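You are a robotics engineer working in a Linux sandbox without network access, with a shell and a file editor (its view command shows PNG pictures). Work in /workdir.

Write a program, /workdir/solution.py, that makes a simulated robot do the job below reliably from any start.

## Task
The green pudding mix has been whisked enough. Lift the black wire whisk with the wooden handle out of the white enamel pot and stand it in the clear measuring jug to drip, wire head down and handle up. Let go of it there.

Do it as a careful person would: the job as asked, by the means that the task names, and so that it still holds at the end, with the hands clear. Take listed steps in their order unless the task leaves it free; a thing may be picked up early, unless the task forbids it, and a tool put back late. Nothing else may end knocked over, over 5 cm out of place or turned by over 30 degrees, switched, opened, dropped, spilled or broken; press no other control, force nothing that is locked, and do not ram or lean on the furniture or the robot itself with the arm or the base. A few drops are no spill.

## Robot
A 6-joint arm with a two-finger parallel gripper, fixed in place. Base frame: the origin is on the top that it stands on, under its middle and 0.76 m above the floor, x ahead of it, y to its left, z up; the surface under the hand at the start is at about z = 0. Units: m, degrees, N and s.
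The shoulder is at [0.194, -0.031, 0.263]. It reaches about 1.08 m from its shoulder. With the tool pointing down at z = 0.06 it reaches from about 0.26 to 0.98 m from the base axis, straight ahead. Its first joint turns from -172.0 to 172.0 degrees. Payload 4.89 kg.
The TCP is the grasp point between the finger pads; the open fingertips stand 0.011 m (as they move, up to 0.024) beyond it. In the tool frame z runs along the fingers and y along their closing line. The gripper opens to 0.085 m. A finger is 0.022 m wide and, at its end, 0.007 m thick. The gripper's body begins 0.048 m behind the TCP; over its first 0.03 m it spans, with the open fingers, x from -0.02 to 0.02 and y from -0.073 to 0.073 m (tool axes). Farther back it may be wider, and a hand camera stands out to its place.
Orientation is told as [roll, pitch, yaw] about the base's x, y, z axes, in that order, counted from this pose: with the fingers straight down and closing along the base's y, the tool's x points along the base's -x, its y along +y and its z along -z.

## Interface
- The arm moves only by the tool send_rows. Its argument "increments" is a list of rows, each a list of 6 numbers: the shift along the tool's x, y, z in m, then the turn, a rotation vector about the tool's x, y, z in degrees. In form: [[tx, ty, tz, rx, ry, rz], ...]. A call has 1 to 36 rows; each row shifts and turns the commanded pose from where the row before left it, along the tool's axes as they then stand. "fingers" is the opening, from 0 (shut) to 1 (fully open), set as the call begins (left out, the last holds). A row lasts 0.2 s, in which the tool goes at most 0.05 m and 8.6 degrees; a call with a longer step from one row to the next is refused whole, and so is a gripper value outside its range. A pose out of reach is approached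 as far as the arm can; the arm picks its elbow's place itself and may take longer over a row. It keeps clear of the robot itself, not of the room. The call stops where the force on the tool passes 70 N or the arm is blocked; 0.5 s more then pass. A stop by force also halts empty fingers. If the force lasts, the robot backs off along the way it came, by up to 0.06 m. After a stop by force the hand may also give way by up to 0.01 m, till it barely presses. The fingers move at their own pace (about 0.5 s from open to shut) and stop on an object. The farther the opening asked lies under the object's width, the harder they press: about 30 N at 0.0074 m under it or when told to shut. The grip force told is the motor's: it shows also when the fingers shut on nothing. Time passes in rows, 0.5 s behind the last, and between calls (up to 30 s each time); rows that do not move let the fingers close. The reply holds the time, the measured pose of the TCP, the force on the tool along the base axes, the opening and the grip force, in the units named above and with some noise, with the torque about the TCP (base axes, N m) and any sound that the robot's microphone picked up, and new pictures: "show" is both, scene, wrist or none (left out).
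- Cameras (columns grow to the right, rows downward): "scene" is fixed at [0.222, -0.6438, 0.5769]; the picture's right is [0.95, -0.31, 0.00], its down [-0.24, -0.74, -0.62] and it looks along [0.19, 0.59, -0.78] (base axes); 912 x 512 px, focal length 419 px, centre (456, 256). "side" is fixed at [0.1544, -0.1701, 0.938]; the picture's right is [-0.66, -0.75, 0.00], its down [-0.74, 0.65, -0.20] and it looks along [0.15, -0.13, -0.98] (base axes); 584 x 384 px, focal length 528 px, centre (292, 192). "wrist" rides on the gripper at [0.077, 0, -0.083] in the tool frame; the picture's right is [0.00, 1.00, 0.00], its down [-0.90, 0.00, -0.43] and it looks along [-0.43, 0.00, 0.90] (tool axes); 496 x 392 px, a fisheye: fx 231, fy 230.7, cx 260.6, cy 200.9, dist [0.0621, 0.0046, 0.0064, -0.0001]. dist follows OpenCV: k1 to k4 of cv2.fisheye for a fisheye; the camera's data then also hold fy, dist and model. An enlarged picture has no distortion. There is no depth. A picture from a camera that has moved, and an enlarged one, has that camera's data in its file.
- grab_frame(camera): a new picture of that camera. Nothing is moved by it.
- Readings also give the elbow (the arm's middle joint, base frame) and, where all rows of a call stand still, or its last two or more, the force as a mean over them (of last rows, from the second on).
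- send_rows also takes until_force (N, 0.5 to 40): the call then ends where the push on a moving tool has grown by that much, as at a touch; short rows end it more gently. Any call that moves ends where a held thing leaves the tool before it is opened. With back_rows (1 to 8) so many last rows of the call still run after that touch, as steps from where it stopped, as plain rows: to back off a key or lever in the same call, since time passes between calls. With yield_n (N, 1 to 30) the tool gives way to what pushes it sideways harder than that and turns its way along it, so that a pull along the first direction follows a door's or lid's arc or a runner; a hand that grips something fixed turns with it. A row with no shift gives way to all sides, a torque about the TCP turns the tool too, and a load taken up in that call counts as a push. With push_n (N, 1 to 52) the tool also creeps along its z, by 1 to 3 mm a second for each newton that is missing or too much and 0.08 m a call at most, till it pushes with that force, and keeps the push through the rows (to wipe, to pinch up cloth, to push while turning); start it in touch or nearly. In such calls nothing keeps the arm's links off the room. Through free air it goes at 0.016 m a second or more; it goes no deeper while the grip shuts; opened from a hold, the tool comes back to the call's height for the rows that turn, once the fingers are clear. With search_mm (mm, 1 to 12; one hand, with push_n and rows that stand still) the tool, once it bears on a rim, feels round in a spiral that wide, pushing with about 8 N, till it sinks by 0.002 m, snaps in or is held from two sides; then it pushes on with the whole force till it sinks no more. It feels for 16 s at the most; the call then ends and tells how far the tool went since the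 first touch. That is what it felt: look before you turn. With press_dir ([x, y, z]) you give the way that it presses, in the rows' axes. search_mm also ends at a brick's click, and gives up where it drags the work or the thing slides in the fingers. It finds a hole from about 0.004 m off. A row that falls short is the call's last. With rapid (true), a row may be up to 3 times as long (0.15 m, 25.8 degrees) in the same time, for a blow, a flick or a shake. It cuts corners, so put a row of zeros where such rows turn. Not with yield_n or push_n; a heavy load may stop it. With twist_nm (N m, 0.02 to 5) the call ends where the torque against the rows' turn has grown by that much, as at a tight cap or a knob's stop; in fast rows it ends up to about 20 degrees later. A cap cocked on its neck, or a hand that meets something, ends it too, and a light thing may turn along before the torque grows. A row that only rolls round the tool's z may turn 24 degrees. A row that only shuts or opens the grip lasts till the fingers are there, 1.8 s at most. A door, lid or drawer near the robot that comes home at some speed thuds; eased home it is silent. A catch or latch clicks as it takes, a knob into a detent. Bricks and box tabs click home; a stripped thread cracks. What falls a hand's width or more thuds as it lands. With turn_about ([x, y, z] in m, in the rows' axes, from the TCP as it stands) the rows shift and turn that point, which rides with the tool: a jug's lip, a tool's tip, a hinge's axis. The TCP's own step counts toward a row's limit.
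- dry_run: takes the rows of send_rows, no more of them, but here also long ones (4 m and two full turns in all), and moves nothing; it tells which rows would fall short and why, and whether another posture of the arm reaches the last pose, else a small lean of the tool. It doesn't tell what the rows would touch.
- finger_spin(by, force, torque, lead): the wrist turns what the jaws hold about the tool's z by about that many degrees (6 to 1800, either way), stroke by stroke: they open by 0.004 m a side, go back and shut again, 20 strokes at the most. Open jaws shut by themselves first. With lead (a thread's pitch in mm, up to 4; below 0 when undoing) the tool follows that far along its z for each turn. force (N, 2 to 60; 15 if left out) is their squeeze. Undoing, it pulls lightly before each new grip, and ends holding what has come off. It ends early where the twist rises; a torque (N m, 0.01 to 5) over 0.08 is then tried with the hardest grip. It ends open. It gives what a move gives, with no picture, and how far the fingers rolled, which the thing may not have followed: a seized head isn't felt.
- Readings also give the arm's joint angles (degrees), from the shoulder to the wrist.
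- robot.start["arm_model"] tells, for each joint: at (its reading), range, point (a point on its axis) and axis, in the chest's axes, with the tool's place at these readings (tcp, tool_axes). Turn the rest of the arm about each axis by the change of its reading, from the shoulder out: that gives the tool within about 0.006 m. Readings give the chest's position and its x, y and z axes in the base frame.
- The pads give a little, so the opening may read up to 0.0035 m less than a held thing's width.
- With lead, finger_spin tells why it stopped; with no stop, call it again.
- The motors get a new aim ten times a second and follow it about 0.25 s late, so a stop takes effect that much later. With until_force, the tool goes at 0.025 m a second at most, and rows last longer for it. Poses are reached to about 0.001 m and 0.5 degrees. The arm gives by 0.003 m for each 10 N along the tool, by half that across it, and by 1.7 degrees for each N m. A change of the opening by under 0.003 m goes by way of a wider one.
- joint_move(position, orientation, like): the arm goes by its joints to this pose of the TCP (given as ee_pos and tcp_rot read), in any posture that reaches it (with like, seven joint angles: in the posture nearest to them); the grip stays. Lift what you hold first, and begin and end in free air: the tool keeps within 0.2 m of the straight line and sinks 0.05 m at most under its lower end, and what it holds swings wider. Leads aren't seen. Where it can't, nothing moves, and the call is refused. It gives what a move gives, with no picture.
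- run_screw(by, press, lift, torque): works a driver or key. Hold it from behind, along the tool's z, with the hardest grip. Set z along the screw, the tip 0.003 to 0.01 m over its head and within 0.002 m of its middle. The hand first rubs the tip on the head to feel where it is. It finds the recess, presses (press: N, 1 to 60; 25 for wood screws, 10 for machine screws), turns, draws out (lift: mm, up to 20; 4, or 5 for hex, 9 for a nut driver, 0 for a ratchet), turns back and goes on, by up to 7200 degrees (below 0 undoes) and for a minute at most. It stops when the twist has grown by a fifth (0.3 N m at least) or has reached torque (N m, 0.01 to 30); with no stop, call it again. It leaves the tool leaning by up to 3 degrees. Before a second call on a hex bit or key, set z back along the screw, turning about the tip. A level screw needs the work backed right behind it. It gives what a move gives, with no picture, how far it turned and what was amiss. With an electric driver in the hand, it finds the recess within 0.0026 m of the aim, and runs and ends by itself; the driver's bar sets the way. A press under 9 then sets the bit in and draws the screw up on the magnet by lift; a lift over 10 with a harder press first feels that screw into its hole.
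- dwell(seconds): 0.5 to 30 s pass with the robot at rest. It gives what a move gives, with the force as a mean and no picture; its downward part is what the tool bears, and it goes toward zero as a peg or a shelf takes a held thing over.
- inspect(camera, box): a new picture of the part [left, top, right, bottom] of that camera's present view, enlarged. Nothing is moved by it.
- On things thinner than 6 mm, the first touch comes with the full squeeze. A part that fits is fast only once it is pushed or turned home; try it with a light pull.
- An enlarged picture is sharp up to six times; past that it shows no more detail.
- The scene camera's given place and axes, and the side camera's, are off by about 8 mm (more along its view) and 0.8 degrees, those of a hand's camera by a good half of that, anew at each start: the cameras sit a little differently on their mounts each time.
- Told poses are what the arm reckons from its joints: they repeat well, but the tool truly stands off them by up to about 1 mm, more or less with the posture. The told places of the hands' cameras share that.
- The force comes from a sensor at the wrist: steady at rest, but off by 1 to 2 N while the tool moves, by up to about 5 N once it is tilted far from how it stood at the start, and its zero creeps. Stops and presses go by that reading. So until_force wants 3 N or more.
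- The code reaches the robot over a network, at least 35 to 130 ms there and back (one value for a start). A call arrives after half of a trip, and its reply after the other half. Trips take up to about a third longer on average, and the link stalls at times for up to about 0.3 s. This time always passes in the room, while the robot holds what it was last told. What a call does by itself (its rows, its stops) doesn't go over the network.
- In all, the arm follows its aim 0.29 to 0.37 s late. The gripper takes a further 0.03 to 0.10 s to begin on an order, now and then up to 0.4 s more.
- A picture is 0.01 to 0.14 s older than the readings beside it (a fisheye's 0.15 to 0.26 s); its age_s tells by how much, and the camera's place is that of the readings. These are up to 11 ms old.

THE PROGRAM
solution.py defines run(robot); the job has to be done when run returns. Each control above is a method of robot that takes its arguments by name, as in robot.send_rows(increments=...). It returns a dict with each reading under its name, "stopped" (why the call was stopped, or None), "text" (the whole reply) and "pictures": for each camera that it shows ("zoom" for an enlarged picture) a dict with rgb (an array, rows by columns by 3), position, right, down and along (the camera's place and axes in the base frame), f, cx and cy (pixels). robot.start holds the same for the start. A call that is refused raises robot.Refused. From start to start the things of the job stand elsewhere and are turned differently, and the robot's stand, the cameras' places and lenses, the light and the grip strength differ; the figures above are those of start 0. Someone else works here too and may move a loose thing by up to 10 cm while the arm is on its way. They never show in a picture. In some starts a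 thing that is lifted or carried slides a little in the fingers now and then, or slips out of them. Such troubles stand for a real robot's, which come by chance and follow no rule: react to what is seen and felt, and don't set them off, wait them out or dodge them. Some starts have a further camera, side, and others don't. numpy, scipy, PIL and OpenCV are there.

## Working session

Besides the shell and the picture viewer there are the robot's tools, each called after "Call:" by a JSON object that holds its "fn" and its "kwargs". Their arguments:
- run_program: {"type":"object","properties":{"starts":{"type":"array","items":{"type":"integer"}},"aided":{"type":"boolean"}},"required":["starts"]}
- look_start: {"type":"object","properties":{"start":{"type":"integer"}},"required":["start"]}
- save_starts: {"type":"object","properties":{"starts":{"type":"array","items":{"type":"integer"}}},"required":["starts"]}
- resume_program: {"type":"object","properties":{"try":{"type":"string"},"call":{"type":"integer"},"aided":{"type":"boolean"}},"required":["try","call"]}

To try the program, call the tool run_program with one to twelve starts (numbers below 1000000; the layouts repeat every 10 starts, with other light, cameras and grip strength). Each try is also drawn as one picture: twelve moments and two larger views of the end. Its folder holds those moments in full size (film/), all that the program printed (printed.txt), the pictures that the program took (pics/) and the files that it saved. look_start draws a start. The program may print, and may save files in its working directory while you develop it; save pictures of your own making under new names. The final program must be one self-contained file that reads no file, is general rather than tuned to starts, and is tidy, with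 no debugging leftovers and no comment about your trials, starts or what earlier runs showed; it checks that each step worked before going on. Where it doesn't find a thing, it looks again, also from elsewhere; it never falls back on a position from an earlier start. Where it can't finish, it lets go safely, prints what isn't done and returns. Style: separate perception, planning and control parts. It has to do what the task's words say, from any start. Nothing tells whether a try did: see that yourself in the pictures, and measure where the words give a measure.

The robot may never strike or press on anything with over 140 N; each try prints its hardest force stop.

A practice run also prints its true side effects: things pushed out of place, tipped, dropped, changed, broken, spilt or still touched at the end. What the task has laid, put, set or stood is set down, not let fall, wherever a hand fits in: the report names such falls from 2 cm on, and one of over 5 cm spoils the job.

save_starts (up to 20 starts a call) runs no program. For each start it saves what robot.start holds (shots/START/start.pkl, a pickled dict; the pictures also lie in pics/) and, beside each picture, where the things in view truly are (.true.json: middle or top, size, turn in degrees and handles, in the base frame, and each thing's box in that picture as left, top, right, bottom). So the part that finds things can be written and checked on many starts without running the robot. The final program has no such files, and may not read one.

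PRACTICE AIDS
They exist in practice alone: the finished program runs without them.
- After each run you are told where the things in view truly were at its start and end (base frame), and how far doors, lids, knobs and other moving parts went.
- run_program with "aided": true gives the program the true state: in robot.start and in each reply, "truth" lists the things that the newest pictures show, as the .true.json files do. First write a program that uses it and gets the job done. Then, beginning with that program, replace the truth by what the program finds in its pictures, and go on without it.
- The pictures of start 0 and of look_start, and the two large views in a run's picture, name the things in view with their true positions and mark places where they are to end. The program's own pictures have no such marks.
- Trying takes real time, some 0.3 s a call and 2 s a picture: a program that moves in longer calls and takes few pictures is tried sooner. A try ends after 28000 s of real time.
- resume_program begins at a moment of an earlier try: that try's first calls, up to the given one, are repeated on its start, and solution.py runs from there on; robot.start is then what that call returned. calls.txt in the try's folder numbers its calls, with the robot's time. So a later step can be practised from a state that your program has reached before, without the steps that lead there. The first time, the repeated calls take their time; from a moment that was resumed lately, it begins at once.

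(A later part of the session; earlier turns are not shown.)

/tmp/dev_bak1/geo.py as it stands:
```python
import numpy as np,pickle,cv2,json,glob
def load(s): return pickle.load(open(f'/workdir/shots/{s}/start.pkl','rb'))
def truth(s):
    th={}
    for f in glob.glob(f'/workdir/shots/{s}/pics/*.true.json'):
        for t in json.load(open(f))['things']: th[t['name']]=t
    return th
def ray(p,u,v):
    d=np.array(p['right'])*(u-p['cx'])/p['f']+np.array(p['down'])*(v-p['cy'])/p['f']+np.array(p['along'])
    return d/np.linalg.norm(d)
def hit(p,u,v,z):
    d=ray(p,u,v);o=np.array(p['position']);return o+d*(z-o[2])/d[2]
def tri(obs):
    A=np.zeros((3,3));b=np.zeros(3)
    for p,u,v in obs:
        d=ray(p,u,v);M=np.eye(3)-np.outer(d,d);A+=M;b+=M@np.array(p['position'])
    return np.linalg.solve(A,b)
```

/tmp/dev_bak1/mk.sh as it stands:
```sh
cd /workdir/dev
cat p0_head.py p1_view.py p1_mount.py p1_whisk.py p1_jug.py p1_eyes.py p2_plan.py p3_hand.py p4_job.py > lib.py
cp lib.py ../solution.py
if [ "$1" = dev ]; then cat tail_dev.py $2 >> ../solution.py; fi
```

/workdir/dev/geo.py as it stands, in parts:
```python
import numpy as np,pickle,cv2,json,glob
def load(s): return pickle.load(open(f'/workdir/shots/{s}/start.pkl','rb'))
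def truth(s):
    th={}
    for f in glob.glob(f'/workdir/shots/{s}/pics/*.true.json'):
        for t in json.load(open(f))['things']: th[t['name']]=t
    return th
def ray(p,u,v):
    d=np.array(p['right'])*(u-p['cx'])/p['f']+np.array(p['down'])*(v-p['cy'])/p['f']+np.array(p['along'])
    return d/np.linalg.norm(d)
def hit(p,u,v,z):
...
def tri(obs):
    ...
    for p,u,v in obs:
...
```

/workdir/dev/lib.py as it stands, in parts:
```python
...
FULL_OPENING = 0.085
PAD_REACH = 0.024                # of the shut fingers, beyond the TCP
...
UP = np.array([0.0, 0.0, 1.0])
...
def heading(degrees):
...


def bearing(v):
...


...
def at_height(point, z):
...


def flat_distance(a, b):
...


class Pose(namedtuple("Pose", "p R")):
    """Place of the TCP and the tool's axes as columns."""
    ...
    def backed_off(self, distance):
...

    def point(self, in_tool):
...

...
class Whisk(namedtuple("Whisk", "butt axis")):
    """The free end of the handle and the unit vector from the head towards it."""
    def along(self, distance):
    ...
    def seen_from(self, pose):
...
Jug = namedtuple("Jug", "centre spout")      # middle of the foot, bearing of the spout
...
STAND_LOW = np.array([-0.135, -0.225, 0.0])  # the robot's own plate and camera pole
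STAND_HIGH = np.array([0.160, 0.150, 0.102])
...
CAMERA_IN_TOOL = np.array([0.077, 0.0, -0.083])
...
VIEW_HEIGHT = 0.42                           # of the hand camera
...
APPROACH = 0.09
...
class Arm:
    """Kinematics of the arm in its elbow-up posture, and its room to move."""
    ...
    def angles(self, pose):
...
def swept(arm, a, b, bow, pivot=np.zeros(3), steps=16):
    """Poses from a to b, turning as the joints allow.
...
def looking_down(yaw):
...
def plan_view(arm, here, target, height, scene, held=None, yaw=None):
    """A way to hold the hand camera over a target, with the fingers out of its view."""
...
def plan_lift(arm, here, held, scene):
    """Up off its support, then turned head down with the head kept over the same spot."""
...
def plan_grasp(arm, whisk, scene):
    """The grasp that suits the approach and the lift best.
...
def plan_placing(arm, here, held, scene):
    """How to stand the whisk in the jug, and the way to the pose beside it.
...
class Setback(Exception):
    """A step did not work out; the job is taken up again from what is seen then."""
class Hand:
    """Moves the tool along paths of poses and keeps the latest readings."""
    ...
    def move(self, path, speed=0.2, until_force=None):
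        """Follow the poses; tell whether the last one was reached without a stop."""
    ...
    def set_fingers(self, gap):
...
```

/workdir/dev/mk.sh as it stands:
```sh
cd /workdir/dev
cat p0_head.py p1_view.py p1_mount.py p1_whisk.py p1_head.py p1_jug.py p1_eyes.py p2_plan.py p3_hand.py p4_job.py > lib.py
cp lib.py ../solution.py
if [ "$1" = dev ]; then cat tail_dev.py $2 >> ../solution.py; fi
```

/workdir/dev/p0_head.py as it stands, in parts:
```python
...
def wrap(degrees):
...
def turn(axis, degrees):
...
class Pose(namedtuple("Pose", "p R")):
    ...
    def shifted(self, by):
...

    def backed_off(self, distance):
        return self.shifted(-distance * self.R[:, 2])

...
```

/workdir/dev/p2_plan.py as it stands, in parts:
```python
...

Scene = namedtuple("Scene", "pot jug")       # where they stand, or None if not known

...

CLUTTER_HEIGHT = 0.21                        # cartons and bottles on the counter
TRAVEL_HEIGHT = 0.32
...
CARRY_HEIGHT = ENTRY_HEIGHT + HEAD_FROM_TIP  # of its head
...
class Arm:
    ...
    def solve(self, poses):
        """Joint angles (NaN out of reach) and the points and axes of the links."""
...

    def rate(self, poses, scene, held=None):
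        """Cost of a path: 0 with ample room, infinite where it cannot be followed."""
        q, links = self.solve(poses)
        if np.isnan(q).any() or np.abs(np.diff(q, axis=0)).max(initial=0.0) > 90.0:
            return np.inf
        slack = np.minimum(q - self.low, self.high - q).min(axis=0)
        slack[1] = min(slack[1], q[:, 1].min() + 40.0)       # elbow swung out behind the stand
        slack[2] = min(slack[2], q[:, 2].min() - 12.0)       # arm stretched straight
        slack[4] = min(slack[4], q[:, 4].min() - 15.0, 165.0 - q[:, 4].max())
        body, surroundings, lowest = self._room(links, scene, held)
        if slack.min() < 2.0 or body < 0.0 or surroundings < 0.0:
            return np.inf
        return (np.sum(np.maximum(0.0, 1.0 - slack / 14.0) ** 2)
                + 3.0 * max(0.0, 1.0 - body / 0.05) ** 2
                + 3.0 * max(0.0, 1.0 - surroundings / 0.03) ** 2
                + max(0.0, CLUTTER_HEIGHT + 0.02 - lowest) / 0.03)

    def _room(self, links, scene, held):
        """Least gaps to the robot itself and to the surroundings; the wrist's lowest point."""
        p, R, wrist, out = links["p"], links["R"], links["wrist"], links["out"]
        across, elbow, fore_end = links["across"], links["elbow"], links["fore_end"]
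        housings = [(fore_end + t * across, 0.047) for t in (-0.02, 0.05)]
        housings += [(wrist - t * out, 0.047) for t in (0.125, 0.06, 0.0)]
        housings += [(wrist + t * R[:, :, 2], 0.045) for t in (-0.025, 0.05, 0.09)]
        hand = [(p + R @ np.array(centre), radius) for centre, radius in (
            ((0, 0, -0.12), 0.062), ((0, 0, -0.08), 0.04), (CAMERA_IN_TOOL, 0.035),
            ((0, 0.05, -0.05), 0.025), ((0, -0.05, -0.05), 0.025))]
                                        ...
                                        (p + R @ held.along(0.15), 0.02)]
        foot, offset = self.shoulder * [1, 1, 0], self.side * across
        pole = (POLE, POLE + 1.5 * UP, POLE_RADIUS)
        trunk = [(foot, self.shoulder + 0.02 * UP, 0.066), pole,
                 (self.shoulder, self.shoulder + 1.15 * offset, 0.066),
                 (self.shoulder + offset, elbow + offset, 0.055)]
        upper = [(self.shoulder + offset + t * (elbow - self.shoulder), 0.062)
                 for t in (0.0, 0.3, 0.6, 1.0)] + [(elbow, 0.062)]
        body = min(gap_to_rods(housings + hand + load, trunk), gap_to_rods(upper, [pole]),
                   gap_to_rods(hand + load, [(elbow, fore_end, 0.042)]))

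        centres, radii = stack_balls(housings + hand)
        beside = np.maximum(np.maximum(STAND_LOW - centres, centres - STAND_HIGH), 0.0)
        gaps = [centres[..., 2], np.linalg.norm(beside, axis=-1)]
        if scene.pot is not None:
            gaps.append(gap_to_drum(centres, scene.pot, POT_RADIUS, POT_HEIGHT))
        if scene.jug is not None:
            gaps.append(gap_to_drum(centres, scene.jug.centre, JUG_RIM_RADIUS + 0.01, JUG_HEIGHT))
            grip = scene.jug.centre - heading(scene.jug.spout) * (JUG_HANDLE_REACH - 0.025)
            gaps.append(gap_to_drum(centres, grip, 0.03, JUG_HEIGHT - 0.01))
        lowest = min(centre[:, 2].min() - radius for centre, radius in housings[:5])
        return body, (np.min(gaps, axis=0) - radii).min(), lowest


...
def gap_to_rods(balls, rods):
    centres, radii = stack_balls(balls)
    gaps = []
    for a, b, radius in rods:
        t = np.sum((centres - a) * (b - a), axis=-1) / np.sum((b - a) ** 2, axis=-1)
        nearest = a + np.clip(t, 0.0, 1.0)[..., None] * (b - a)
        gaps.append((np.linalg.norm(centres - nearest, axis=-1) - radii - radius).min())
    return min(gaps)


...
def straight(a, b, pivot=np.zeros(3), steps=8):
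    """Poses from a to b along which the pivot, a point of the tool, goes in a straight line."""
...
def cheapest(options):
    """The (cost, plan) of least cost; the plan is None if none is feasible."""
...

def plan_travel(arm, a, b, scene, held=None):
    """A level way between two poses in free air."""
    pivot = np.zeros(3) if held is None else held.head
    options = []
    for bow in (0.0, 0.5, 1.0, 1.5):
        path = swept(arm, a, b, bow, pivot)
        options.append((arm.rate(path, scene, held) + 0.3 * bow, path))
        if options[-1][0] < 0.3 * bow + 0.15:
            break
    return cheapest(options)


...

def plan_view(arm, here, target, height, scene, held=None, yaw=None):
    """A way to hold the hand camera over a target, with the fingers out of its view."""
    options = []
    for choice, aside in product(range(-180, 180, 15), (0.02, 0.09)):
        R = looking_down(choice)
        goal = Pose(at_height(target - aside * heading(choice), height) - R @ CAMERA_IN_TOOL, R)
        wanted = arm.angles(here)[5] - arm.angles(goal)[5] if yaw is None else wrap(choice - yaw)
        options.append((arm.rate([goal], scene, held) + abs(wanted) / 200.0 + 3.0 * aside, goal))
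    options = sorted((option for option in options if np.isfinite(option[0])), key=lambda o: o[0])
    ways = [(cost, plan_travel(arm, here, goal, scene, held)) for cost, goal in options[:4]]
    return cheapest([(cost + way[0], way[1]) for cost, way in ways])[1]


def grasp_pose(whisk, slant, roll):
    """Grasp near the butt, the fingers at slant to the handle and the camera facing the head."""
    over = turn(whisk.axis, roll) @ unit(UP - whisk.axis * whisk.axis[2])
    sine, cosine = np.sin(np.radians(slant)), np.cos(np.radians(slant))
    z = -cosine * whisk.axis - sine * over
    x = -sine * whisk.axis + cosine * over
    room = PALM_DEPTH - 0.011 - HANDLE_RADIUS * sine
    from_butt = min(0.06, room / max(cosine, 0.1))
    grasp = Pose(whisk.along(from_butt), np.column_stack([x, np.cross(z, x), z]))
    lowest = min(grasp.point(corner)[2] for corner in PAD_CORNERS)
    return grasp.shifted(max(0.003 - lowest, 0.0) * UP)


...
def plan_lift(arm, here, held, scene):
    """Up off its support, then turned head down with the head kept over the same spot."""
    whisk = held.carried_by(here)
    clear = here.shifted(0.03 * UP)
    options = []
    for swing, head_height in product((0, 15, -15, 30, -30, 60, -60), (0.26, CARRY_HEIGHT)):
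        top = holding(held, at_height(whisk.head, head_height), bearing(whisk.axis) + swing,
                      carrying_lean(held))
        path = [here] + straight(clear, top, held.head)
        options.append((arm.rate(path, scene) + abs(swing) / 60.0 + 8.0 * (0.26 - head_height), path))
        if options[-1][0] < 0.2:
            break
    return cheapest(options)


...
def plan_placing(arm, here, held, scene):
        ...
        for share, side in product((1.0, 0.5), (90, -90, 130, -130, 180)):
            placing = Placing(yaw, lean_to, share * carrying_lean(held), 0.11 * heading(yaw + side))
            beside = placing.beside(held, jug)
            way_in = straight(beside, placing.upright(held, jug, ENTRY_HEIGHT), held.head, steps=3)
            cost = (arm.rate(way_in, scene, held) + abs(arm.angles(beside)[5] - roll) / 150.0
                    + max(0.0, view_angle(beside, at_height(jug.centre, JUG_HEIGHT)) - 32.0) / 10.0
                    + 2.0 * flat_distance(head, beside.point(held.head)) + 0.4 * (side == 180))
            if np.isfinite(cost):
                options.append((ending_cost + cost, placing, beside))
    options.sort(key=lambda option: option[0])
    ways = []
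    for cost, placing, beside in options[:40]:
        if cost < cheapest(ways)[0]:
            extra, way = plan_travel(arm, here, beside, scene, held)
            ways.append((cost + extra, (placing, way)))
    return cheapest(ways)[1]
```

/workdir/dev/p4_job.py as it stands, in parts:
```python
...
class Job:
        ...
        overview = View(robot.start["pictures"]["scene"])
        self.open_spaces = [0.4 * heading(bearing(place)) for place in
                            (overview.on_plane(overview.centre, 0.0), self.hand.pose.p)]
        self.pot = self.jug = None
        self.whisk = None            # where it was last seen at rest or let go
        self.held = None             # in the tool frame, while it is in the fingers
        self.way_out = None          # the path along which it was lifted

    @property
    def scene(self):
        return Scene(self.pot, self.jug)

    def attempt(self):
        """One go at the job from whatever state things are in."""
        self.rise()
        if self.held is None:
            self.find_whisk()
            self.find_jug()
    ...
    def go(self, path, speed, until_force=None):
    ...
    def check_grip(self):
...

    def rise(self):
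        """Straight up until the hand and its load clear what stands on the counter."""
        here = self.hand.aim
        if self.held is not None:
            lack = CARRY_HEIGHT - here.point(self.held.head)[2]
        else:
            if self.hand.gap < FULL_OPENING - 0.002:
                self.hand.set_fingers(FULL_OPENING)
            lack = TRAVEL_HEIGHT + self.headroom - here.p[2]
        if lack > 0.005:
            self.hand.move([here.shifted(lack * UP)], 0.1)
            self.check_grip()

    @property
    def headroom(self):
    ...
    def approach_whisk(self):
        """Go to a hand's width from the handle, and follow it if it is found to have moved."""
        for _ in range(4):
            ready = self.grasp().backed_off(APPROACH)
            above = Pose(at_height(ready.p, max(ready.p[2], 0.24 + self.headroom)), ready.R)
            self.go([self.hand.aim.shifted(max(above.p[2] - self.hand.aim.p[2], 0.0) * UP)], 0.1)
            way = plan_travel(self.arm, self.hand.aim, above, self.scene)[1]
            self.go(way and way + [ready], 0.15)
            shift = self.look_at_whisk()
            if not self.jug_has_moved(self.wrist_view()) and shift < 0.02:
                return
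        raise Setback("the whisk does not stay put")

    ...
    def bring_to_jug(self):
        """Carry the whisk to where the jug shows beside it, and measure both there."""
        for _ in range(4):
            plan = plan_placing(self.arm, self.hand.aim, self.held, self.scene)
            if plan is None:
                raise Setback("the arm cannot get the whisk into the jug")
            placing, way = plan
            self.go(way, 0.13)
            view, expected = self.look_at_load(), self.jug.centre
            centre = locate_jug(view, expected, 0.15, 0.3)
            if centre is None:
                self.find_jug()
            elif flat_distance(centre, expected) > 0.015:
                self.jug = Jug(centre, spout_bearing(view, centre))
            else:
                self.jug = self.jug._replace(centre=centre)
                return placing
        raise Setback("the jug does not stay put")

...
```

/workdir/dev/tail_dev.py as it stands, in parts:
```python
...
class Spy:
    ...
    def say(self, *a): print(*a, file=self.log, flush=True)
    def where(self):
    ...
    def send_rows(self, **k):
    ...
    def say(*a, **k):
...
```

```bash
cd /workdir/dev; python3 - <<'E'
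import re
p=open('p2_plan.py').read()
old=p[p.index("    def rate(self"):p.index("    def _room(")]
new='''    def rate(self, poses, scene, held=None, leaving=False):
        """Cost of a path: 0 with ample room, infinite where it cannot be followed.

        When the arm is leaving the first pose, the path only has to be no tighter than that.
        """
        q, links = self.solve(poses)
        if np.isnan(q).any() or np.abs(np.diff(q, axis=0)).max(initial=0.0) > 90.0:
            return np.inf
        slack = np.minimum(q - np.maximum(self.low, EASY_LOW), np.minimum(self.high, EASY_HIGH) - q)
        body, surroundings, lowest = self._room(links, scene, held)
        room = np.column_stack([(slack - 2.0) / 12.0, body / 0.05, surroundings / 0.03])
        if (room < (np.minimum(room[0] - 0.01, 0.0) if leaving else 0.0)).any():
            return np.inf
        tightness = np.clip(1.0 - room.min(axis=0), 0.0, 1.0) ** 2
        return (0.75 * tightness[:6].sum() + 3.0 * tightness[6:].sum()
                + max(0.0, CLUTTER_HEIGHT + 0.02 - lowest) / 0.03)

'''
p=p.replace(old,new)
p=p.replace('''"""Least gaps to the robot itself and to the surroundings; the wrist's lowest point."""''','''"""Each pose's gap to the robot itself and to the surroundings; the wrist's lowest point."""''')
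p=p.replace('''        body = min(gap_to_rods(housings + hand + load, trunk), gap_to_rods(upper, [pole]),
                   gap_to_rods(hand + load, [(elbow, fore_end, 0.042)]))
''','''        body = np.min([gap_to_rods(housings + hand + load, trunk), gap_to_rods(upper, [pole]),
                       gap_to_rods(hand + load, [(elbow, fore_end, 0.042)])], axis=0)
''')
p=p.replace("return body, (np.min(gaps, axis=0) - radii).min(), lowest","return body, (np.min(gaps, axis=0) - radii).min(axis=0), lowest")
p=p.replace('''- radii - radius).min())
    return min(gaps)''','''- radii - radius).min(axis=0))
    return np.min(gaps, axis=0)''')
p=p.replace("options.append((arm.rate(path, scene, held) + 0.3 * bow, path))","options.append((arm.rate(path, scene, held, leaving=True) + 0.3 * bow, path))")
p=p.replace("options.append((arm.rate(path, scene) + abs(swing) / 60.0 + 8.0 * (0.26 - head_height), path))","""cost = arm.rate(path, scene, leaving=True) + abs(swing) / 60.0 + 8.0 * (0.26 - head_height)
        options.append((cost, path))""")
p=p.replace('''CLUTTER_HEIGHT = 0.21 ''','''EASY_LOW = np.array([-360, -40, 12, -360, 15, -360])     # joint angles that keep the elbow over
EASY_HIGH = np.array([360, 360, 360, 360, 165, 360])     # the stand, and arm and wrist bent

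CLUTTER_HEIGHT = 0.21 ''')
open('p2_plan.py','w').write(p)
j=open('p4_job.py').read()
old=j[j.index("    def rise(self)"):j.index("    @property\n    def headroom")]
new='''    def rise(self):
        """Straight up until the hand and its load clear what stands on the counter."""
        here = self.hand.aim
        if self.held is not None:
            height = here.p[2] + CARRY_HEIGHT - here.point(self.held.head)[2]
        else:
            if self.hand.gap < FULL_OPENING - 0.002:
                self.hand.set_fingers(FULL_OPENING)
            height = plan_rise(self.arm, here, TRAVEL_HEIGHT + self.headroom)
        if height > here.p[2] + 0.005:
            self.hand.move([Pose(at_height(here.p, height), here.R)], 0.1)
            self.check_grip()

'''
j=j.replace(old,new)
open('p4_job.py','w').write(j)
p=open('p2_plan.py').read()
p=p.replace('''def plan_travel(''','''def plan_rise(arm, here, wanted):
    """How high to take the empty hand: less than wanted if that would wedge the arm."""
    top = Pose(at_height(here.p, wanted), here.R)
    free = np.isfinite(arm.rate(straight(here, top, steps=3), Scene(None, None), leaving=True))
    return wanted if free else wanted - TRAVEL_HEIGHT + CLUTTER_HEIGHT + PAD_REACH


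def plan_travel(''')
open('p2_plan.py','w').write(p)
E
sh mk.sh dev; cat t_plan.py; cat data.py | head -60
```

```text
import sys,time;sys.path.insert(0,'/workdir/dev')
from geo import load,truth
from lib import *
np.set_printoptions(precision=3,suppress=True,linewidth=200)
for s in range(10):
    d=load(s);th=truth(s);arm=Arm(d)
    here=Pose(np.array(d['ee_pos']),Rotation.from_euler('xyz',d['tcp_rot'],degrees=True).as_matrix()@TOOL_DOWN)
    if s==0: print(vars(arm),arm.angles(here),d['joint angles'],np.abs(arm.orientation(arm.angles(here))-here.R).max())
    w=th['whisk'];u=heading(w['yaw'])*np.cos(np.radians(25))+UP*np.sin(np.radians(25))
    W=Whisk(np.array(w['centre'])+.153*u,u);J=Jug(at_height(th['jug']['top'],0),th['jug']['yaw']+180)
    sc=Scene(at_height(W.head,0),J);t=time.time()
    here=Pose(at_height(here.p,TRAVEL_HEIGHT),here.R)
    v=plan_view(arm,here,J.centre,0.42,sc)
    v2=plan_view(arm,v[-1],W.along(.1),0.42,sc,yaw=bearing(W.axis))
    g=plan_grasp(arm,W,sc);held=W.seen_from(g)
    c,l=plan_lift(arm,g,held,sc)
    pl,way=plan_placing(arm,l[-1],held,sc);yaw=pl;st=[way[-1]]+pl.stages(held,J);yaw=np.round(pl,2)
    print(s,'t',round(time.time()-t,2),'slant',round(angle_between(held.axis,-UP)),'tilt',round(angle_between(g.R[:,2],-UP)),'liftcost',round(c,2),'h',w['yaw'],'yaw',yaw,'spout',wrap(J.spout),'travel',round(arm.rate(way,sc,held),2))
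    for n,p in (('vj',v[-1]),('vw',v2[-1]),('pre',g.backed_off(APPROACH)),('g',g),('top',l[-1]),('over',st[0]),('up',st[1]),('rest',st[-2]),('back',st[-1])):
        print('    ',n,p.p,np.round(arm.angles(p)),np.round(arm._room(arm.solve([p])[1],sc,None),3))
import pickle,glob,json,numpy as np,os
def frames(pattern):
    for f in sorted(glob.glob('/workdir/runs/'+pattern+'.pkl')):
        d=pickle.load(open(f,'rb'));yield f,d
def shots():
    from geo import load,truth
    for s in sorted(int(x) for x in os.listdir('/workdir/shots')):
        d=load(s);d['known']=truth(s);d['tag']='start';yield f'shot{s}',d
```

```bash
cd /workdir/dev; cat > t_plan2.py <<'E'
import sys,time,pickle,glob,os
from geo import load,truth
from lib import *
np.set_printoptions(precision=3,suppress=True,linewidth=200)
rng=np.random.default_rng(int(sys.argv[1])); AMP=float(sys.argv[2])
T={}
for s in sorted(int(x) for x in os.listdir('/workdir/shots')):
    th=truth(s)
    for k in ('whisk','jug'):
        if k in th: T.setdefault(s%10,{})[k]=th[k]
def chain(d,W,J):
    class R: start=d
    here=Hand(R).pose; arm=Arm(d); sc=Scene(None,None)
    here=Pose(at_height(here.p,max(here.p[2],plan_rise(arm,here,TRAVEL_HEIGHT))),here.R)
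    v=plan_view(arm,here,W.along(.1),VIEW_HEIGHT,sc,yaw=bearing(W.axis))
    if v is None: return 'view whisk'
    c0=arm.rate(v,sc,leaving=True)
    sc=Scene(at_height(W.head,0),None)
    v=plan_view(arm,v[-1],J.centre,VIEW_HEIGHT,sc)
    if v is None: return 'view jug'
    sc=sc._replace(jug=J)
    g=plan_grasp(arm,W,sc)
    if g is None: return 'grasp'
    ready=g.backed_off(APPROACH); above=Pose(at_height(ready.p,max(ready.p[2],.24)),ready.R)
    if plan_travel(arm,v[-1],above,sc)[1] is None: return 'travel'
    held=W.seen_from(g); c,l=plan_lift(arm,g,held,sc)
    if l is None: return 'lift'
    pl=plan_placing(arm,l[-1],held,sc)
    if pl is None: return 'placing'
    return 'ok' if c0<2 else 'ok tight %.1f'%c0
for s in sorted(int(x) for x in os.listdir('/workdir/shots')):
    d=load(s);th=T[s%10]
    w=th['whisk'];u=heading(w['yaw'])*np.cos(np.radians(25))+UP*np.sin(np.radians(25))
    W=Whisk(np.array(w['centre'])+.153*u,u);J=Jug(at_height(th['jug']['top'],0),th['jug']['yaw']+180)
    for _ in range(50):
        a,b=AMP*heading(rng.uniform(0,360)),AMP*heading(rng.uniform(0,360))
        if rng.random()<.5:a=0*a
        else:b=0*b
        W2=W._replace(butt=W.butt+a);J2=J._replace(centre=J.centre+b)
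        beside=np.linalg.norm(np.maximum(np.maximum(STAND_LOW-J2.centre,J2.centre-STAND_HIGH),0)[:2])
        if flat_distance(W2.head,J2.centre)>.19 and flat_distance(W2.butt,J2.centre)>.08 and beside>.06:break
    t=time.time();r=chain(d,W2,J2)
    if r!='ok':print(s,r,W2.butt,J2.centre,a,b,'%.1fs'%(time.time()-t),flush=True)
E
(python3 t_plan2.py 0 0 > o1.txt & python3 t_plan2.py 1 0.1 > o2.txt; wait); cat o1.txt; echo; cat o2.txt
```

```text
7 ok tight 2.6 [ 0.165 -0.431  0.148] [ 0.141 -0.285  0.   ] [ 0. -0.  0.] [-0. -0.  0.] 0.3s
17 view whisk [ 0.165 -0.431  0.148] [ 0.141 -0.285  0.   ] [0. 0. 0.] [0. 0. 0.] 0.0s

7 view jug [ 0.165 -0.431  0.148] [ 0.043 -0.303  0.   ] [0. 0. 0.] [-0.098 -0.018  0.   ] 0.1s
9 ok tight 2.6 [0.195 0.276 0.148] [0.52  0.192 0.   ] [-0.083 -0.055  0.   ] [-0.  0.  0.] 0.6s
10 view whisk [ 0.174 -0.21   0.148] [ 0.242 -0.437  0.   ] [-0.1   -0.006  0.   ] [-0. -0.  0.] 0.0s
17 view whisk [ 0.165 -0.431  0.148] [ 0.074 -0.359  0.   ] [0. 0. 0.] [-0.067 -0.074  0.   ] 0.0s
18 view jug [0.371 0.225 0.148] [0.239 0.051 0.   ] [-0. -0.  0.] [-0.057 -0.082  0.   ] 0.1s
47 view jug [ 0.165 -0.431  0.148] [ 0.041 -0.285  0.   ] [-0. -0.  0.] [-0.1 -0.   0. ] 0.1s
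```

```bash
cd /workdir/dev; cat > t_s3.py <<'E'
from geo import load,truth
from lib import *
np.set_printoptions(precision=3,suppress=True,linewidth=200)
d=load(17)
class R: start=d
here=Hand(R).pose; arm=Arm(d); sc=Scene(None,None)
print(plan_rise(arm,here,.32))
target=np.array([.2,-.52,0]); 
for choice in (113,90,60,0,-60,-120,180):
    R_=looking_down(choice); goal=Pose(at_height(target-.02*heading(choice),.42)-R_@CAMERA_IN_TOOL,R_)
    print(choice,arm.angles(goal),arm.rate([goal],sc),arm._room(arm.solve([goal])[1],sc,None)[0])
    for bow in (0,1,1.5):
        path=swept(arm,here,goal,bow); print('   ',bow,arm._room(arm.solve(path)[1],sc,None)[0])
E
python3 t_s3.py
```

```text
0.23399999999999999
113 [-92.004  -1.817 107.933 106.116  90.    154.996] 0.0 [0.103]
    0 [-0.004 -0.019 -0.031 -0.036 -0.033 -0.024 -0.011  0.005  0.022  0.039  0.057  0.074  0.091  0.103  0.103  0.103  0.103]
    1 [-0.004 -0.014 -0.02  -0.022 -0.02  -0.015 -0.006  0.005  0.017  0.031  0.046  0.061  0.077  0.094  0.103  0.103  0.103]
    1.5 [-0.004 -0.011 -0.014 -0.015 -0.013 -0.008 -0.001  0.008  0.018  0.03   0.042  0.056  0.072  0.088  0.103  0.103  0.103]
90 [ -89.26    -1.594  107.718  106.124   90.    -179.26 ] inf [0.103]
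    0 [-0.004 -0.02  -0.031 -0.035 -0.032 -0.022 -0.008  0.008  0.025  0.043  0.06   0.077  0.093  0.103  0.103  0.103  0.103]
    1 [-0.004 -0.013 -0.018 -0.02  -0.018 -0.012 -0.003  0.008  0.02   0.034  0.048  0.063  0.078  0.094  0.103  0.103  0.103]
    1.5 [-0.004 -0.01  -0.012 -0.012 -0.009 -0.004  0.003  0.012  0.021  0.032  0.045  0.058  0.072  0.088  0.103  0.103  0.103]
60 [ -85.851    0.679  105.465  106.144   90.    -145.851] 0.0 [0.103]
    0 [-0.004 -0.019 -0.03  -0.033 -0.03  -0.02  -0.006  0.01   0.026  0.043  0.059  0.074  0.089  0.102  0.103  0.103  0.103]
    1 [-0.004 -0.012 -0.016 -0.017 -0.014 -0.008  0.     0.01   0.021  0.034  0.046  0.06   0.074  0.088  0.102  0.103  0.103]
    1.5 [-0.004 -0.008 -0.009 -0.007 -0.004  0.001  0.008  0.016  0.024  0.034  0.044  0.056  0.068  0.082  0.097  0.103  0.103]
0 [-83.196   8.366  97.095 105.461  90.    -83.196] 0.0 [0.098]
    0 [-0.004 -0.017 -0.026 -0.029 -0.026 -0.019 -0.008  0.004  0.017  0.03   0.043  0.055  0.066  0.076  0.085  0.092  0.098]
    1 [-0.004 -0.009 -0.011 -0.011 -0.008 -0.004  0.003  0.01   0.019  0.028  0.037  0.047  0.057  0.067  0.078  0.088  0.098]
    1.5 [-0.004 -0.005 -0.004 -0.001  0.003  0.007  0.013  0.019  0.026  0.032  0.04   0.048  0.056  0.065  0.075  0.086  0.098]
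-60 [-86.557  13.431  90.956 104.387  90.    -26.557] 0.0 [0.077]
    0 [-0.004 -0.015 -0.022 -0.026 -0.025 -0.02  -0.013 -0.004  0.006  0.016  0.027  0.037  0.046  0.055  0.063  0.071  0.077]
    1 [-0.004 -0.008 -0.01  -0.01  -0.009 -0.005 -0.001  0.005  0.012  0.019  0.027  0.035  0.043  0.052  0.06   0.069  0.077]
    1.5 [-0.004 -0.005 -0.004 -0.002  0.001  0.004  0.009  0.013  0.019  0.024  0.031  0.037  0.044  0.051  0.059  0.068  0.077]
-120 [-92.274  11.608  93.222 104.83   90.     27.726] 0.0 [0.076]
    0 [-0.004 -0.015 -0.023 -0.027 -0.028 -0.025 -0.019 -0.011 -0.002  0.009  0.019  0.03   0.04   0.05   0.059  0.068  0.076]
    1 [-0.004 -0.01  -0.014 -0.016 -0.015 -0.013 -0.01  -0.004  0.002  0.01   0.018  0.027  0.036  0.046  0.055  0.065  0.076]
    1.5 [-0.004 -0.007 -0.009 -0.009 -0.008 -0.006 -0.003  0.001  0.007  0.013  0.019  0.027  0.035  0.044  0.054  0.064  0.076]
180 [-95.674   4.364 101.597 105.961  90.     84.326] 0.0 [0.103]
    0 [-0.004 -0.017 -0.027 -0.033 -0.034 -0.029 -0.021 -0.01   0.003  0.017  0.031  0.046  0.059  0.073  0.086  0.098  0.103]
    1 [-0.004 -0.013 -0.019 -0.022 -0.022 -0.02  -0.014 -0.006  0.003  0.014  0.026  0.039  0.052  0.066  0.08   0.094  0.103]
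    1.5 [-0.004 -0.01  -0.014 -0.016 -0.016 -0.014 -0.009 -0.003  0.005  0.014  0.025  0.036  0.049  0.063  0.077  0.093  0.103]
```

```bash
cd /workdir/dev; python3 - <<'E'
p=open('p2_plan.py').read()
old=p[p.index("def plan_rise("):p.index("def plan_travel(")]
new='''def plan_rise(arm, here, height):
    """The empty hand's way up, with a swing round the robot if the elbow would get wedged."""
    low, options = here.raised_to(height - 0.09), []
    for swing in (0, 8, -8, 16, -16):
        R = turn(UP, swing)
        aside = Pose(arm.shoulder + R @ (low.p - arm.shoulder), R @ low.R)
        path = [here] + straight(low, aside, steps=2) + [aside.raised_to(height)]
        options.append((arm.rate(path, Scene(), leaving=True) + arm.rate(path[-1:], Scene())
                        + abs(swing) / 16.0, path))
    return cheapest(options)[1] or options[0][1]


'''
p=p.replace(old,new)
p=p.replace('''Scene = namedtuple("Scene", "pot jug")       # where they stand, or None if not known''','''Scene = namedtuple("Scene", "pot jug", defaults=(None, None))    # where they stand, if known''')
old=p[p.index("def plan_view("):p.index("def grasp_pose(")]
new='''def best_reached(arm, here, options, scene, held, tries):
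    """Of (cost, goal, plan), the plan that is cheapest with the way to its goal, and that way."""
    ways = []
    for cost, goal, plan in sorted(options, key=lambda option: option[0])[:tries]:
        if cost < cheapest(ways)[0]:
            extra, way = plan_travel(arm, here, goal, scene, held)
            ways.append((cost + extra, (plan, way)))
    return cheapest(ways)[1] or (None, None)


def plan_view(arm, here, target, height, scene, held=None, yaw=None):
    """A way to hold the hand camera over a target, with the fingers out of its view."""
    options = []
    for choice, aside in product(range(-180, 180, 15), (0.02, 0.09, 0.15, -0.06)):
        R = looking_down(choice)
        goal = Pose(at_height(target - aside * heading(choice), height) - R @ CAMERA_IN_TOOL, R)
        wanted = arm.angles(here)[5] - arm.angles(goal)[5] if yaw is None else wrap(choice - yaw)
        cost = arm.rate([goal], scene, held) + abs(wanted) / 200.0 + max(3.0 * aside, -15.0 * aside)
        if np.isfinite(cost):
            options.append((cost, goal, None))
    return best_reached(arm, here, options, scene, held, 12)[1]


'''
p=p.replace(old,new)
old=p[p.index("                options.append((ending_cost + cost, placing, beside))"):]
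new='''                options.append((ending_cost + cost, beside, placing))
    return best_reached(arm, here, options, scene, held, 40)
'''
p=p.replace(old,new)
open('p2_plan.py','w').write(p)

h=open('p0_head.py').read()
h=h.replace('''    def backed_off(self''','''    def raised_to(self, z):
        return self.shifted(max(z - self.p[2], 0.0) * UP)

    def backed_off(self''')
open('p0_head.py','w').write(h)

j=open('p4_job.py').read()
old=j[j.index("    def rise(self)"):j.index("    @property\n    def headroom")]
new='''    def rise(self):
        """Up until the hand and its load clear what stands on the counter."""
        here = self.hand.aim
        if self.held is not None:
            path = [here.raised_to(here.p[2] + CARRY_HEIGHT - here.point(self.held.head)[2])]
        else:
            if self.hand.gap < FULL_OPENING - 0.002:
                self.hand.set_fingers(FULL_OPENING)
            path = plan_rise(self.arm, here, TRAVEL_HEIGHT + self.headroom)
        if np.linalg.norm(path[-1].p - here.p) > 0.005:
            self.hand.move(path, 0.1)
            self.check_grip()

'''
j=j.replace(old,new)
j=j.replace('''            plan = plan_placing(self.arm, self.hand.aim, self.held, self.scene)
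            if plan is None:
                raise Setback("the arm cannot get the whisk into the jug")
            placing, way = plan
''','''            placing, way = plan_placing(self.arm, self.hand.aim, self.held, self.scene)
''')
j=j.replace('''            above = Pose(at_height(ready.p, max(ready.p[2], 0.24 + self.headroom)), ready.R)
            self.go([self.hand.aim.shifted(max(above.p[2] - self.hand.aim.p[2], 0.0) * UP)], 0.1)
''','''            above = ready.raised_to(0.24 + self.headroom)
            self.go([self.hand.aim.raised_to(above.p[2])], 0.1)
''')
open('p4_job.py','w').write(j)
t=open('t_plan2.py').read()
t=t.replace("here=Pose(at_height(here.p,max(here.p[2],plan_rise(arm,here,TRAVEL_HEIGHT))),here.R)","here=plan_rise(arm,here,TRAVEL_HEIGHT)[-1]").replace("if pl is None","if pl[0] is None")
open('t_plan2.py','w').write(t)
E
sh mk.sh dev; time (python3 t_plan2.py 0 0 > o1.txt & python3 t_plan2.py 1 0.1 > o2.txt; wait); cat o1.txt; echo; cat o2.txt;  (python3 t_plan2.py 2 0.1 > o1.txt & python3 t_plan2.py 3 0.1 > o2.txt; wait); cat o1.txt; echo; cat o2.txt
```

```text
real	0m17.481s
user	0m34.291s
sys	0m0.170s
```

```bash
cd /workdir/dev; cat > x_drop.py <<'E'
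PHASES = [('pick_up', 3, 0.35), ('pick_up', 3, 0.95), ('bring_to_jug', 1, 0.5), ('bring_to_jug', 1, 0.95), ('lower_into_jug', 1, 0.95), ('pick_up', 3, 0.65), ('bring_to_jug', 1, 0.25), ('lower_into_jug', 3, 0.5)]
STATE = dict(n=0, done=False)
def HOOK(spy, k):
    import os
    if 'phase' not in STATE:
        p = spy.start['ee_pos']
        STATE['phase'] = PHASES[int(round(abs(p[0] * 1e4) + abs(p[1] * 1e4))) % len(PHASES)]
        spy.say('PRINT phase', STATE['phase'], os.getcwd())
    name, count, share = STATE['phase']
    if not STATE['done'] and spy.where() == name and 'fingers' not in k:
        STATE['n'] += 1
        if spy.job.held is not None and STATE['n'] >= count:
            STATE['done'] = True
            rows = k['increments']
            spy.r.send_rows(**dict(k, increments=rows[:max(1, int(share * len(rows)))]))
            spy.r.send_rows(increments=[[0.0] * 6] * 3, fingers=0.42)
            r = spy.r.send_rows(increments=[[0.0] * 6] * 3, fingers=0.0)
            return dict(r, stopped='dropped')
    return spy.r.send_rows(**k)
E
sh mk.sh dev x_drop.py
```

```text
(no output)
```

Call:
{"fn": "run_program", "kwargs": {"starts": [17,200,201,203,204,206,208,209], "aided": true}}

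```text
start 17: the program ran to its end; ended at 107 s after 65 calls; force stops 0; side effects: none; picture: runs/011_start17/film.png
truly, at the start (base frame, m): whisk middle [0.219, -0.559, 0.083], turned 113.0 degrees; jug top [0.141, -0.285, 0.004], turned -131.0 degrees; white pudding cup middle [-0.202, -0.748, 0.023], turned -157.0 degrees; blue pudding cup middle [-0.139, -0.817, 0.023], turned -174.0 degrees; purple pudding cup middle [-0.272, -0.684, 0.023], turned -140.0 degrees; orange pudding cup middle [-0.12, -0.694, 0.023], turned 152.0 degrees; lid middle [-0.364, -0.583, 0.201], turned 135.0 degrees; red pudding cup middle [-0.184, -0.625, 0.023], turned 169.0 degrees; yellow pudding cup middle [-0.051, -0.758, 0.023], turned 135.0 degrees; agar box flap middle [-0.068, -0.931, 0.092], turned to 110.0 degrees (shut 0.0, open 150.0); long life milk carton middle [-0.364, -0.583, 0.102], turned 135.0 degrees; lid middle [0.011, -0.859, 0.087], turned 147.0 degrees; empty agar box middle [-0.053, -0.916, 0.038], turned 135.0 degrees; pandan essence bottle middle [0.011, -0.859, 0.045], turned 147.0 degrees; lid middle [0.011, -0.979, 0.064], turned 135.0 degrees; salt jar middle [0.011, -0.979, 0.034], turned 135.0 degrees
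truly, at the end (base frame, m): whisk middle [0.109, -0.264, 0.141], turned 144.0 degrees; jug top [0.141, -0.285, 0.004], turned -131.0 degrees; measuring jug middle [0.132, -0.296, 0.073], turned -131.0 degrees
truly, parts that move: agar box flap turns from 0 (shut) to 150 (open) degrees: 110 at the start, 110 to 110 on the way, 110 at the end; agar box flap turns from 0 (shut) to 150 (open) degrees: 110 at the start, 110 to 110 on the way, 110 at the end; agar box flap turns from 0 (shut) to 150 (open) degrees: -0 at the start, -0 to -0 on the way, -0 at the end
Setback: the whisk is not in the fingers.
Done: the whisk stands in the jug, head down, and the hand is clear.

start 200: the program ran to its end; ended at 372 s after 184 calls; force stops 0; side effects: whisk was dropped, not set down; picture: runs/011_start200/film.png
truly, at the start (base frame, m): whisk middle [0.326, -0.075, 0.083], turned -112.0 degrees; jug top [0.242, -0.437, 0.004], turned -94.0 degrees; measuring jug middle [0.241, -0.452, 0.073], turned -94.0 degrees; kitchen scale middle [0.24, -0.735, 0.009], turned -90.0 degrees; kitchen scale tare button middle [0.154, -0.79, 0.019], slid to -0.0 (shut 0.0, open 0.002); lid middle [0.455, -0.745, 0.194], turned -115.0 degrees; coconut milk bottle middle [0.455, -0.745, 0.099], turned -115.0 degrees; dial middle [0.535, -0.62, 0.048], turned to 0.0 degrees (shut 0.0, open 355.0); kitchen timer middle [0.535, -0.62, 0.017], turned -90.0 degrees
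truly, at the end (base frame, m): whisk middle [0.232, -0.352, 0.017], turned -142.0 degrees; jug top [0.242, -0.437, 0.004], turned -94.0 degrees; measuring jug middle [0.241, -0.452, 0.073], turned -94.0 degrees; lid middle [0.455, -0.745, 0.194], turned -115.0 degrees; kitchen scale middle [0.24, -0.735, 0.009], turned -90.0 degrees; coconut milk bottle middle [0.455, -0.745, 0.099], turned -115.0 degrees; kitchen scale tare button middle [0.154, -0.79, 0.019], slid to -0.0 (shut 0.0, open 0.002)
truly, parts that move: kitchen scale tare button slides from 0 (shut) to 2 (open) mm: -0 at the start, -0 to -0 on the way, -0 at the end; dial turns from 0 (shut) to 355 (open) degrees: 0 at the start, 0 to 0 on the way, 0 at the end; agar box flap turns from 0 (shut) to 150 (open) degrees: -0 at the start, -0 to -0 on the way, -0 at the end; agar box flap turns from 0 (shut) to 150 (open) degrees: -0 at the start, -0 to -0 on the way, -0 at the end; agar box flap turns from 0 (shut) to 150 (open) degrees: 110 at the start, 110 to 110 on the way, 110 at the end; cartridge cover turns from 0 (shut) to 120 (open) degrees: -0 at the start, -0 to -0 on the way, -0 at the end; cartridge lock slides from 0 (shut) to 10 (open) mm: 0 at the start, 0 to 0 on the way, 0 at the end; gas knob turns from 0 (shut) to 170 (open) degrees: 0 at the start, 0 to 0 on the way, 0 at the end
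Setback: the whisk is not in the fingers.
Setback: the arm cannot get at the handle.
Setback: the arm cannot get at the handle.
Setback: the arm cannot get at the handle.
Setback: the arm cannot get at the handle.
Setback: the arm cannot get at the handle.
Setback: the arm cannot get at the handle.
Setback: the arm cannot get at the handle.
Not done: the whisk has not been stood in the jug.

start 201: the program ran to its end; ended at 57 s after 39 calls; force stops 0; side effects: none; picture: runs/011_start201/film.png
truly, at the start (base frame, m): whisk middle [0.532, 0.246, 0.083], turned -157.0 degrees; jug top [0.281, 0.285, 0.004], turned -135.0 degrees; measuring jug middle [0.27, 0.275, 0.073], turned -135.0 degrees; spoon middle [0.475, 0.444, 0.009], turned -132.0 degrees; enamel pot middle [0.588, 0.295, 0.046], turned -135.0 degrees
truly, at the end (base frame, m): whisk middle [0.249, 0.262, 0.142], turned -151.0 degrees; jug top [0.281, 0.285, 0.004], turned -135.0 degrees; measuring jug middle [0.27, 0.275, 0.073], turned -135.0 degrees
Setback: the whisk is not in the fingers.
Done: the whisk stands in the jug, head down, and the hand is clear.

start 203: the program ran to its end; ended at 837 s after 421 calls; force stops 0; side effects: none; picture: runs/011_start203/film.png
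truly, at the start (base frame, m): whisk middle [0.448, 0.013, 0.083], turned -67.0 degrees; jug top [0.577, -0.215, 0.004], turned -131.0 degrees; lid middle [0.484, 0.364, 0.087], turned -33.0 degrees; agar box flap middle [0.563, 0.436, 0.092], turned to 110.0 degrees (shut 0.0, open 150.0); pandan essence bottle middle [0.484, 0.364, 0.045], turned -33.0 degrees; lid middle [0.484, 0.485, 0.064], turned -45.0 degrees; empty agar box middle [0.548, 0.421, 0.038], turned -45.0 degrees; agar box flap middle [0.357, 0.442, 0.075], turned to -0.0 degrees (shut 0.0, open 150.0); yellow pudding cup middle [0.546, 0.263, 0.023], turned -45.0 degrees; lid middle [0.392, 0.548, 0.119], turned -45.0 degrees; salt jar middle [0.484, 0.485, 0.034], turned -45.0 degrees; blue pudding cup middle [0.633, 0.323, 0.023], turned 6.0 degrees; box of agar powder middle [0.359, 0.444, 0.038], turned -45.0 degrees; sugar jar middle [0.392, 0.548, 0.062], turned -45.0 degrees; orange pudding cup middle [0.615, 0.2, 0.023], turned -28.0 degrees; white pudding cup middle [0.697, 0.253, 0.023], turned 23.0 degrees
truly, at the end (base frame, m): whisk middle [0.468, -0.026, 0.116], turned -63.0 degrees; jug top [0.577, -0.215, 0.004], turned -131.0 degrees; measuring jug middle [0.567, -0.226, 0.073], turned -131.0 degrees; enamel pot middle [0.399, 0.068, 0.046], turned -45.0 degrees; lid middle [0.849, -0.205, 0.194], turned -70.0 degrees; lid middle [0.859, 0.089, 0.201], turned -45.0 degrees; spoon middle [0.25, -0.044, 0.009], turned -42.0 degrees; red pudding cup middle [0.679, 0.13, 0.023], turned -11.0 degrees; dial middle [0.817, -0.06, 0.048], turned to 0.0 degrees (shut 0.0, open 355.0); orange pudding cup middle [0.615, 0.2, 0.023], turned -28.0 degrees; kitchen timer middle [0.817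, -0.06, 0.017], turned -45.0 degrees; coconut milk bottle middle [0.849, -0.205, 0.099], turned -70.0 degrees; long life milk carton middle [0.859, 0.089, 0.102], turned -45.0 degrees
truly, parts that move: agar box flap turns from 0 (shut) to 150 (open) degrees: 110 at the start, 110 to 110 on the way, 110 at the end; agar box flap turns from 0 (shut) to 150 (open) degrees: -0 at the start, -0 to -0 on the way, -0 at the end; dial turns from 0 (shut) to 355 (open) degrees: 0 at the start, 0 to 0 on the way, 0 at the end; kitchen scale tare button slides from 0 (shut) to 2 (open) mm: -0 at the start, -0 to -0 on the way, -0 at the end; agar box flap turns from 0 (shut) to 150 (open) degrees: 110 at the start, 110 to 110 on the way, 110 at the end
Setback: the whisk is not in the fingers.
Setback: the whisk is not to be seen.
Setback: the whisk is not to be seen.
Setback: the whisk is not to be seen.
Setback: the whisk is not to be seen.
Setback: the whisk is no longer where it was.
Setback: the whisk is not to be seen.
Setback: the whisk is not to be seen.
Not done: the whisk has not been stood in the jug.

start 204: the program ran to its end; ended at 443 s after 211 calls; force stops 0; side effects: whisk was dropped, not set down; picture: runs/011_start204/film.png
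truly, at the start (base frame, m): whisk middle [0.199, -0.579, 0.083], turned 113.0 degrees; jug top [0.079, -0.286, 0.004], turned -8.0 degrees; measuring jug middle [0.094, -0.288, 0.073], turned -8.0 degrees; spoon middle [0.397, -0.522, 0.009], turned 138.0 degrees; enamel pot middle [0.248, -0.634, 0.046], turned 135.0 degrees
truly, at the end (base frame, m): whisk middle [0.177, -0.501, 0.097], turned 114.0 degrees; measuring jug middle [0.094, -0.288, 0.073], turned -8.0 degrees; enamel pot middle [0.248, -0.634, 0.046], turned 135.0 degrees; spoon middle [0.397, -0.522, 0.009], turned 138.0 degrees
truly, parts that move: agar box flap turns from 0 (shut) to 150 (open) degrees: 110 at the start, -0 to 110 on the way, -0 at the end; agar box flap turns from 0 (shut) to 150 (open) degrees: -0 at the start, -0 to -0 on the way, -0 at the end; agar box flap turns from 0 (shut) to 150 (open) degrees: 110 at the start, 110 to 110 on the way, 110 at the end
Setback: the whisk is not in the fingers.
Setback: the whisk is not to be seen.
Setback: the arm cannot get at the handle.
Setback: the whisk is no longer where it was.
Setback: the hand was stopped on its way.
Setback: the hand was stopped on its way.
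Setback: the hand was stopped on its way.
Setback: the whisk is no longer where it was.
Not done: the whisk has not been stood in the jug.

start 206: the program ran to its end; ended at 52 s after 38 calls; force stops 0; side effects: none; picture: runs/011_start206/film.png
truly, at the start (base frame, m): whisk middle [0.672, 0.211, 0.083], turned -157.0 degrees; jug top [0.43, 0.007, 0.004], turned 145.0 degrees; spoon middle [0.614, 0.41, 0.009], turned -132.0 degrees
truly, at the end (base frame, m): whisk middle [0.394, 0.019, 0.141], turned 164.0 degrees; jug top [0.43, 0.007, 0.004], turned 145.0 degrees; measuring jug middle [0.418, 0.015, 0.073], turned 145.0 degrees; lid middle [0.29, -0.353, 0.194], turned -160.0 degrees
truly, parts that move: agar box flap turns from 0 (shut) to 150 (open) degrees: -0 at the start, -0 to -0 on the way, -0 at the end; dial turns from 0 (shut) to 355 (open) degrees: 0 at the start, 0 to 0 on the way, 0 at the end; agar box flap turns from 0 (shut) to 150 (open) degrees: -0 at the start, -0 to -0 on the way, -0 at the end; agar box flap turns from 0 (shut) to 150 (open) degrees: 110 at the start, 110 to 110 on the way, 110 at the end
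Setback: the whisk is not in the fingers.
Done: the whisk stands in the jug, head down, and the hand is clear.

start 208: the program ran to its end; ended at 114 s after 95 calls; force stops 0; side effects: none; picture: runs/011_start208/film.png
truly, at the start (base frame, m): whisk middle [0.499, 0.279, 0.083], turned -157.0 degrees; jug top [0.296, 0.133, 0.004], turned -126.0 degrees; measuring jug middle [0.287, 0.121, 0.073], turned -126.0 degrees; enamel pot middle [0.554, 0.328, 0.046], turned -135.0 degrees; red pudding cup middle [0.625, -0.184, 0.023], turned -101.0 degrees; orange pudding cup middle [0.694, -0.12, 0.023], turned -118.0 degrees; yellow pudding cup middle [0.758, -0.051, 0.023], turned -135.0 degrees; lid middle [0.29, -0.353, 0.194], turned -160.0 degrees; lid middle [0.583, -0.364, 0.201], turned -135.0 degrees
truly, at the end (base frame, m): whisk middle [0.33, 0.227, 0.024], turned -68.0 degrees; jug top [0.295, 0.133, 0.004], turned -126.0 degrees; measuring jug middle [0.286, 0.121, 0.073], turned -126.0 degrees; enamel pot middle [0.554, 0.328, 0.046], turned -135.0 degrees
Setback: the whisk is not in the fingers.
Setback: the arm cannot get at the handle.
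Setback: the arm cannot get at the handle.
Setback: the arm cannot get at the handle.
Setback: the arm cannot get at the handle.
Setback: the arm cannot get at the handle.
Setback: the arm cannot get at the handle.
Setback: the arm cannot get at the handle.
Not done: the whisk has not been stood in the jug.

start 209: the program ran to its end; ended at 123 s after 81 calls; force stops 0; side effects: none; picture: runs/011_start209/film.png
truly, at the start (base frame, m): whisk middle [0.15, 0.383, 0.083], turned -22.0 degrees; jug top [0.52, 0.192, 0.004], turned -119.0 degrees; measuring jug middle [0.513, 0.179, 0.073], turned -119.0 degrees; red pudding cup middle [0.388, 0.572, 0.023], turned 34.0 degrees; orange pudding cup middle [0.294, 0.576, 0.023], turned 17.0 degrees; lid middle [0.545, 0.67, 0.201], turned 0.0 degrees; dial middle [0.62, 0.535, 0.048], turned to 0.0 degrees (shut 0.0, open 355.0); yellow pudding cup middle [0.2, 0.572, 0.023], turned 0.0 degrees; kitchen timer middle [0.62, 0.535, 0.017], turned 0.0 degrees; long life milk carton middle [0.545, 0.67, 0.102], turned 0.0 degrees; enamel pot middle [0.076, 0.387, 0.046], turned 0.0 degrees; purple pudding cup middle [0.408, 0.676, 0.023], turned 85.0 degrees; white pudding cup middle [0.314, 0.672, 0.023], turned 68.0 degrees; coconut milk bottle middle [0.745, 0.455, 0.099], turned -25.0 degrees; lid middle [0.085, 0.6, 0.087], turned 12.0 degrees; blue pudding cup middle [0.22, 0.676, 0.023], turned 51.0 degrees
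truly, at the end (base frame, m): whisk middle [0.552, 0.172, 0.133], turned -33.0 degrees; jug top [0.52, 0.193, 0.004], turned -119.0 degrees; measuring jug middle [0.512, 0.18, 0.073], turned -119.0 degrees; lid middle [0.745, 0.455, 0.194], turned -25.0 degrees
truly, parts that move: dial turns from 0 (shut) to 355 (open) degrees: 0 at the start, 0 to 0 on the way, 0 at the end; agar box flap turns from 0 (shut) to 150 (open) degrees: 110 at the start, 110 to 110 on the way, 110 at the end; agar box flap turns from 0 (shut) to 150 (open) degrees: -0 at the start, -0 to -0 on the way, -0 at the end; kitchen scale tare button slides from 0 (shut) to 2 (open) mm: -0 at the start, -0 to -0 on the way, -0 at the end; agar box flap turns from 0 (shut) to 150 (open) degrees: -0 at the start, -0 to -0 on the way, -0 at the end
Setback: the whisk is not in the fingers.
Setback: the whisk is not seen standing in the jug.
Done: the whisk stands in the jug, head down, and the hand is clear.
```

```bash
cd /workdir/runs; for d in 011*; do echo $d $(grep phase $d/dev.log); done; ls 011_start200/film | head -20; python3 - <<'E'
from PIL import Image
ims=[]
for s in (200,203,204,208):
    im=Image.open(f'/workdir/runs/011_start{s}/film.png'); ims.append(im.crop((0,600,1280,1000)))
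o=Image.new('RGB',(1280,1600))
for i,im in enumerate(ims): o.paste(im,(0,400*i))
o.save('/workdir/dev/v.png')
E
```

```text
011_start17 PRINT phase ('pick_up', 3, 0.35) /workdir/runs/011_start17
011_start200 PRINT phase ('bring_to_jug', 1, 0.5) /workdir/runs/011_start200
011_start201 PRINT phase ('lower_into_jug', 1, 0.95) /workdir/runs/011_start201
011_start203 PRINT phase ('pick_up', 3, 0.65) /workdir/runs/011_start203
011_start204 PRINT phase ('bring_to_jug', 1, 0.25) /workdir/runs/011_start204
011_start206 PRINT phase ('lower_into_jug', 1, 0.95) /workdir/runs/011_start206
011_start208 PRINT phase ('bring_to_jug', 1, 0.5) /workdir/runs/011_start208
011_start209 PRINT phase ('pick_up', 3, 0.35) /workdir/runs/011_start209
00_0s.png
01_21s.png
02_57s.png
03_95s.png
04_124s.png
05_162s.png
06_194s.png
07_245s.png
08_276s.png
09_317s.png
10_342s.png
11_372s.png
```

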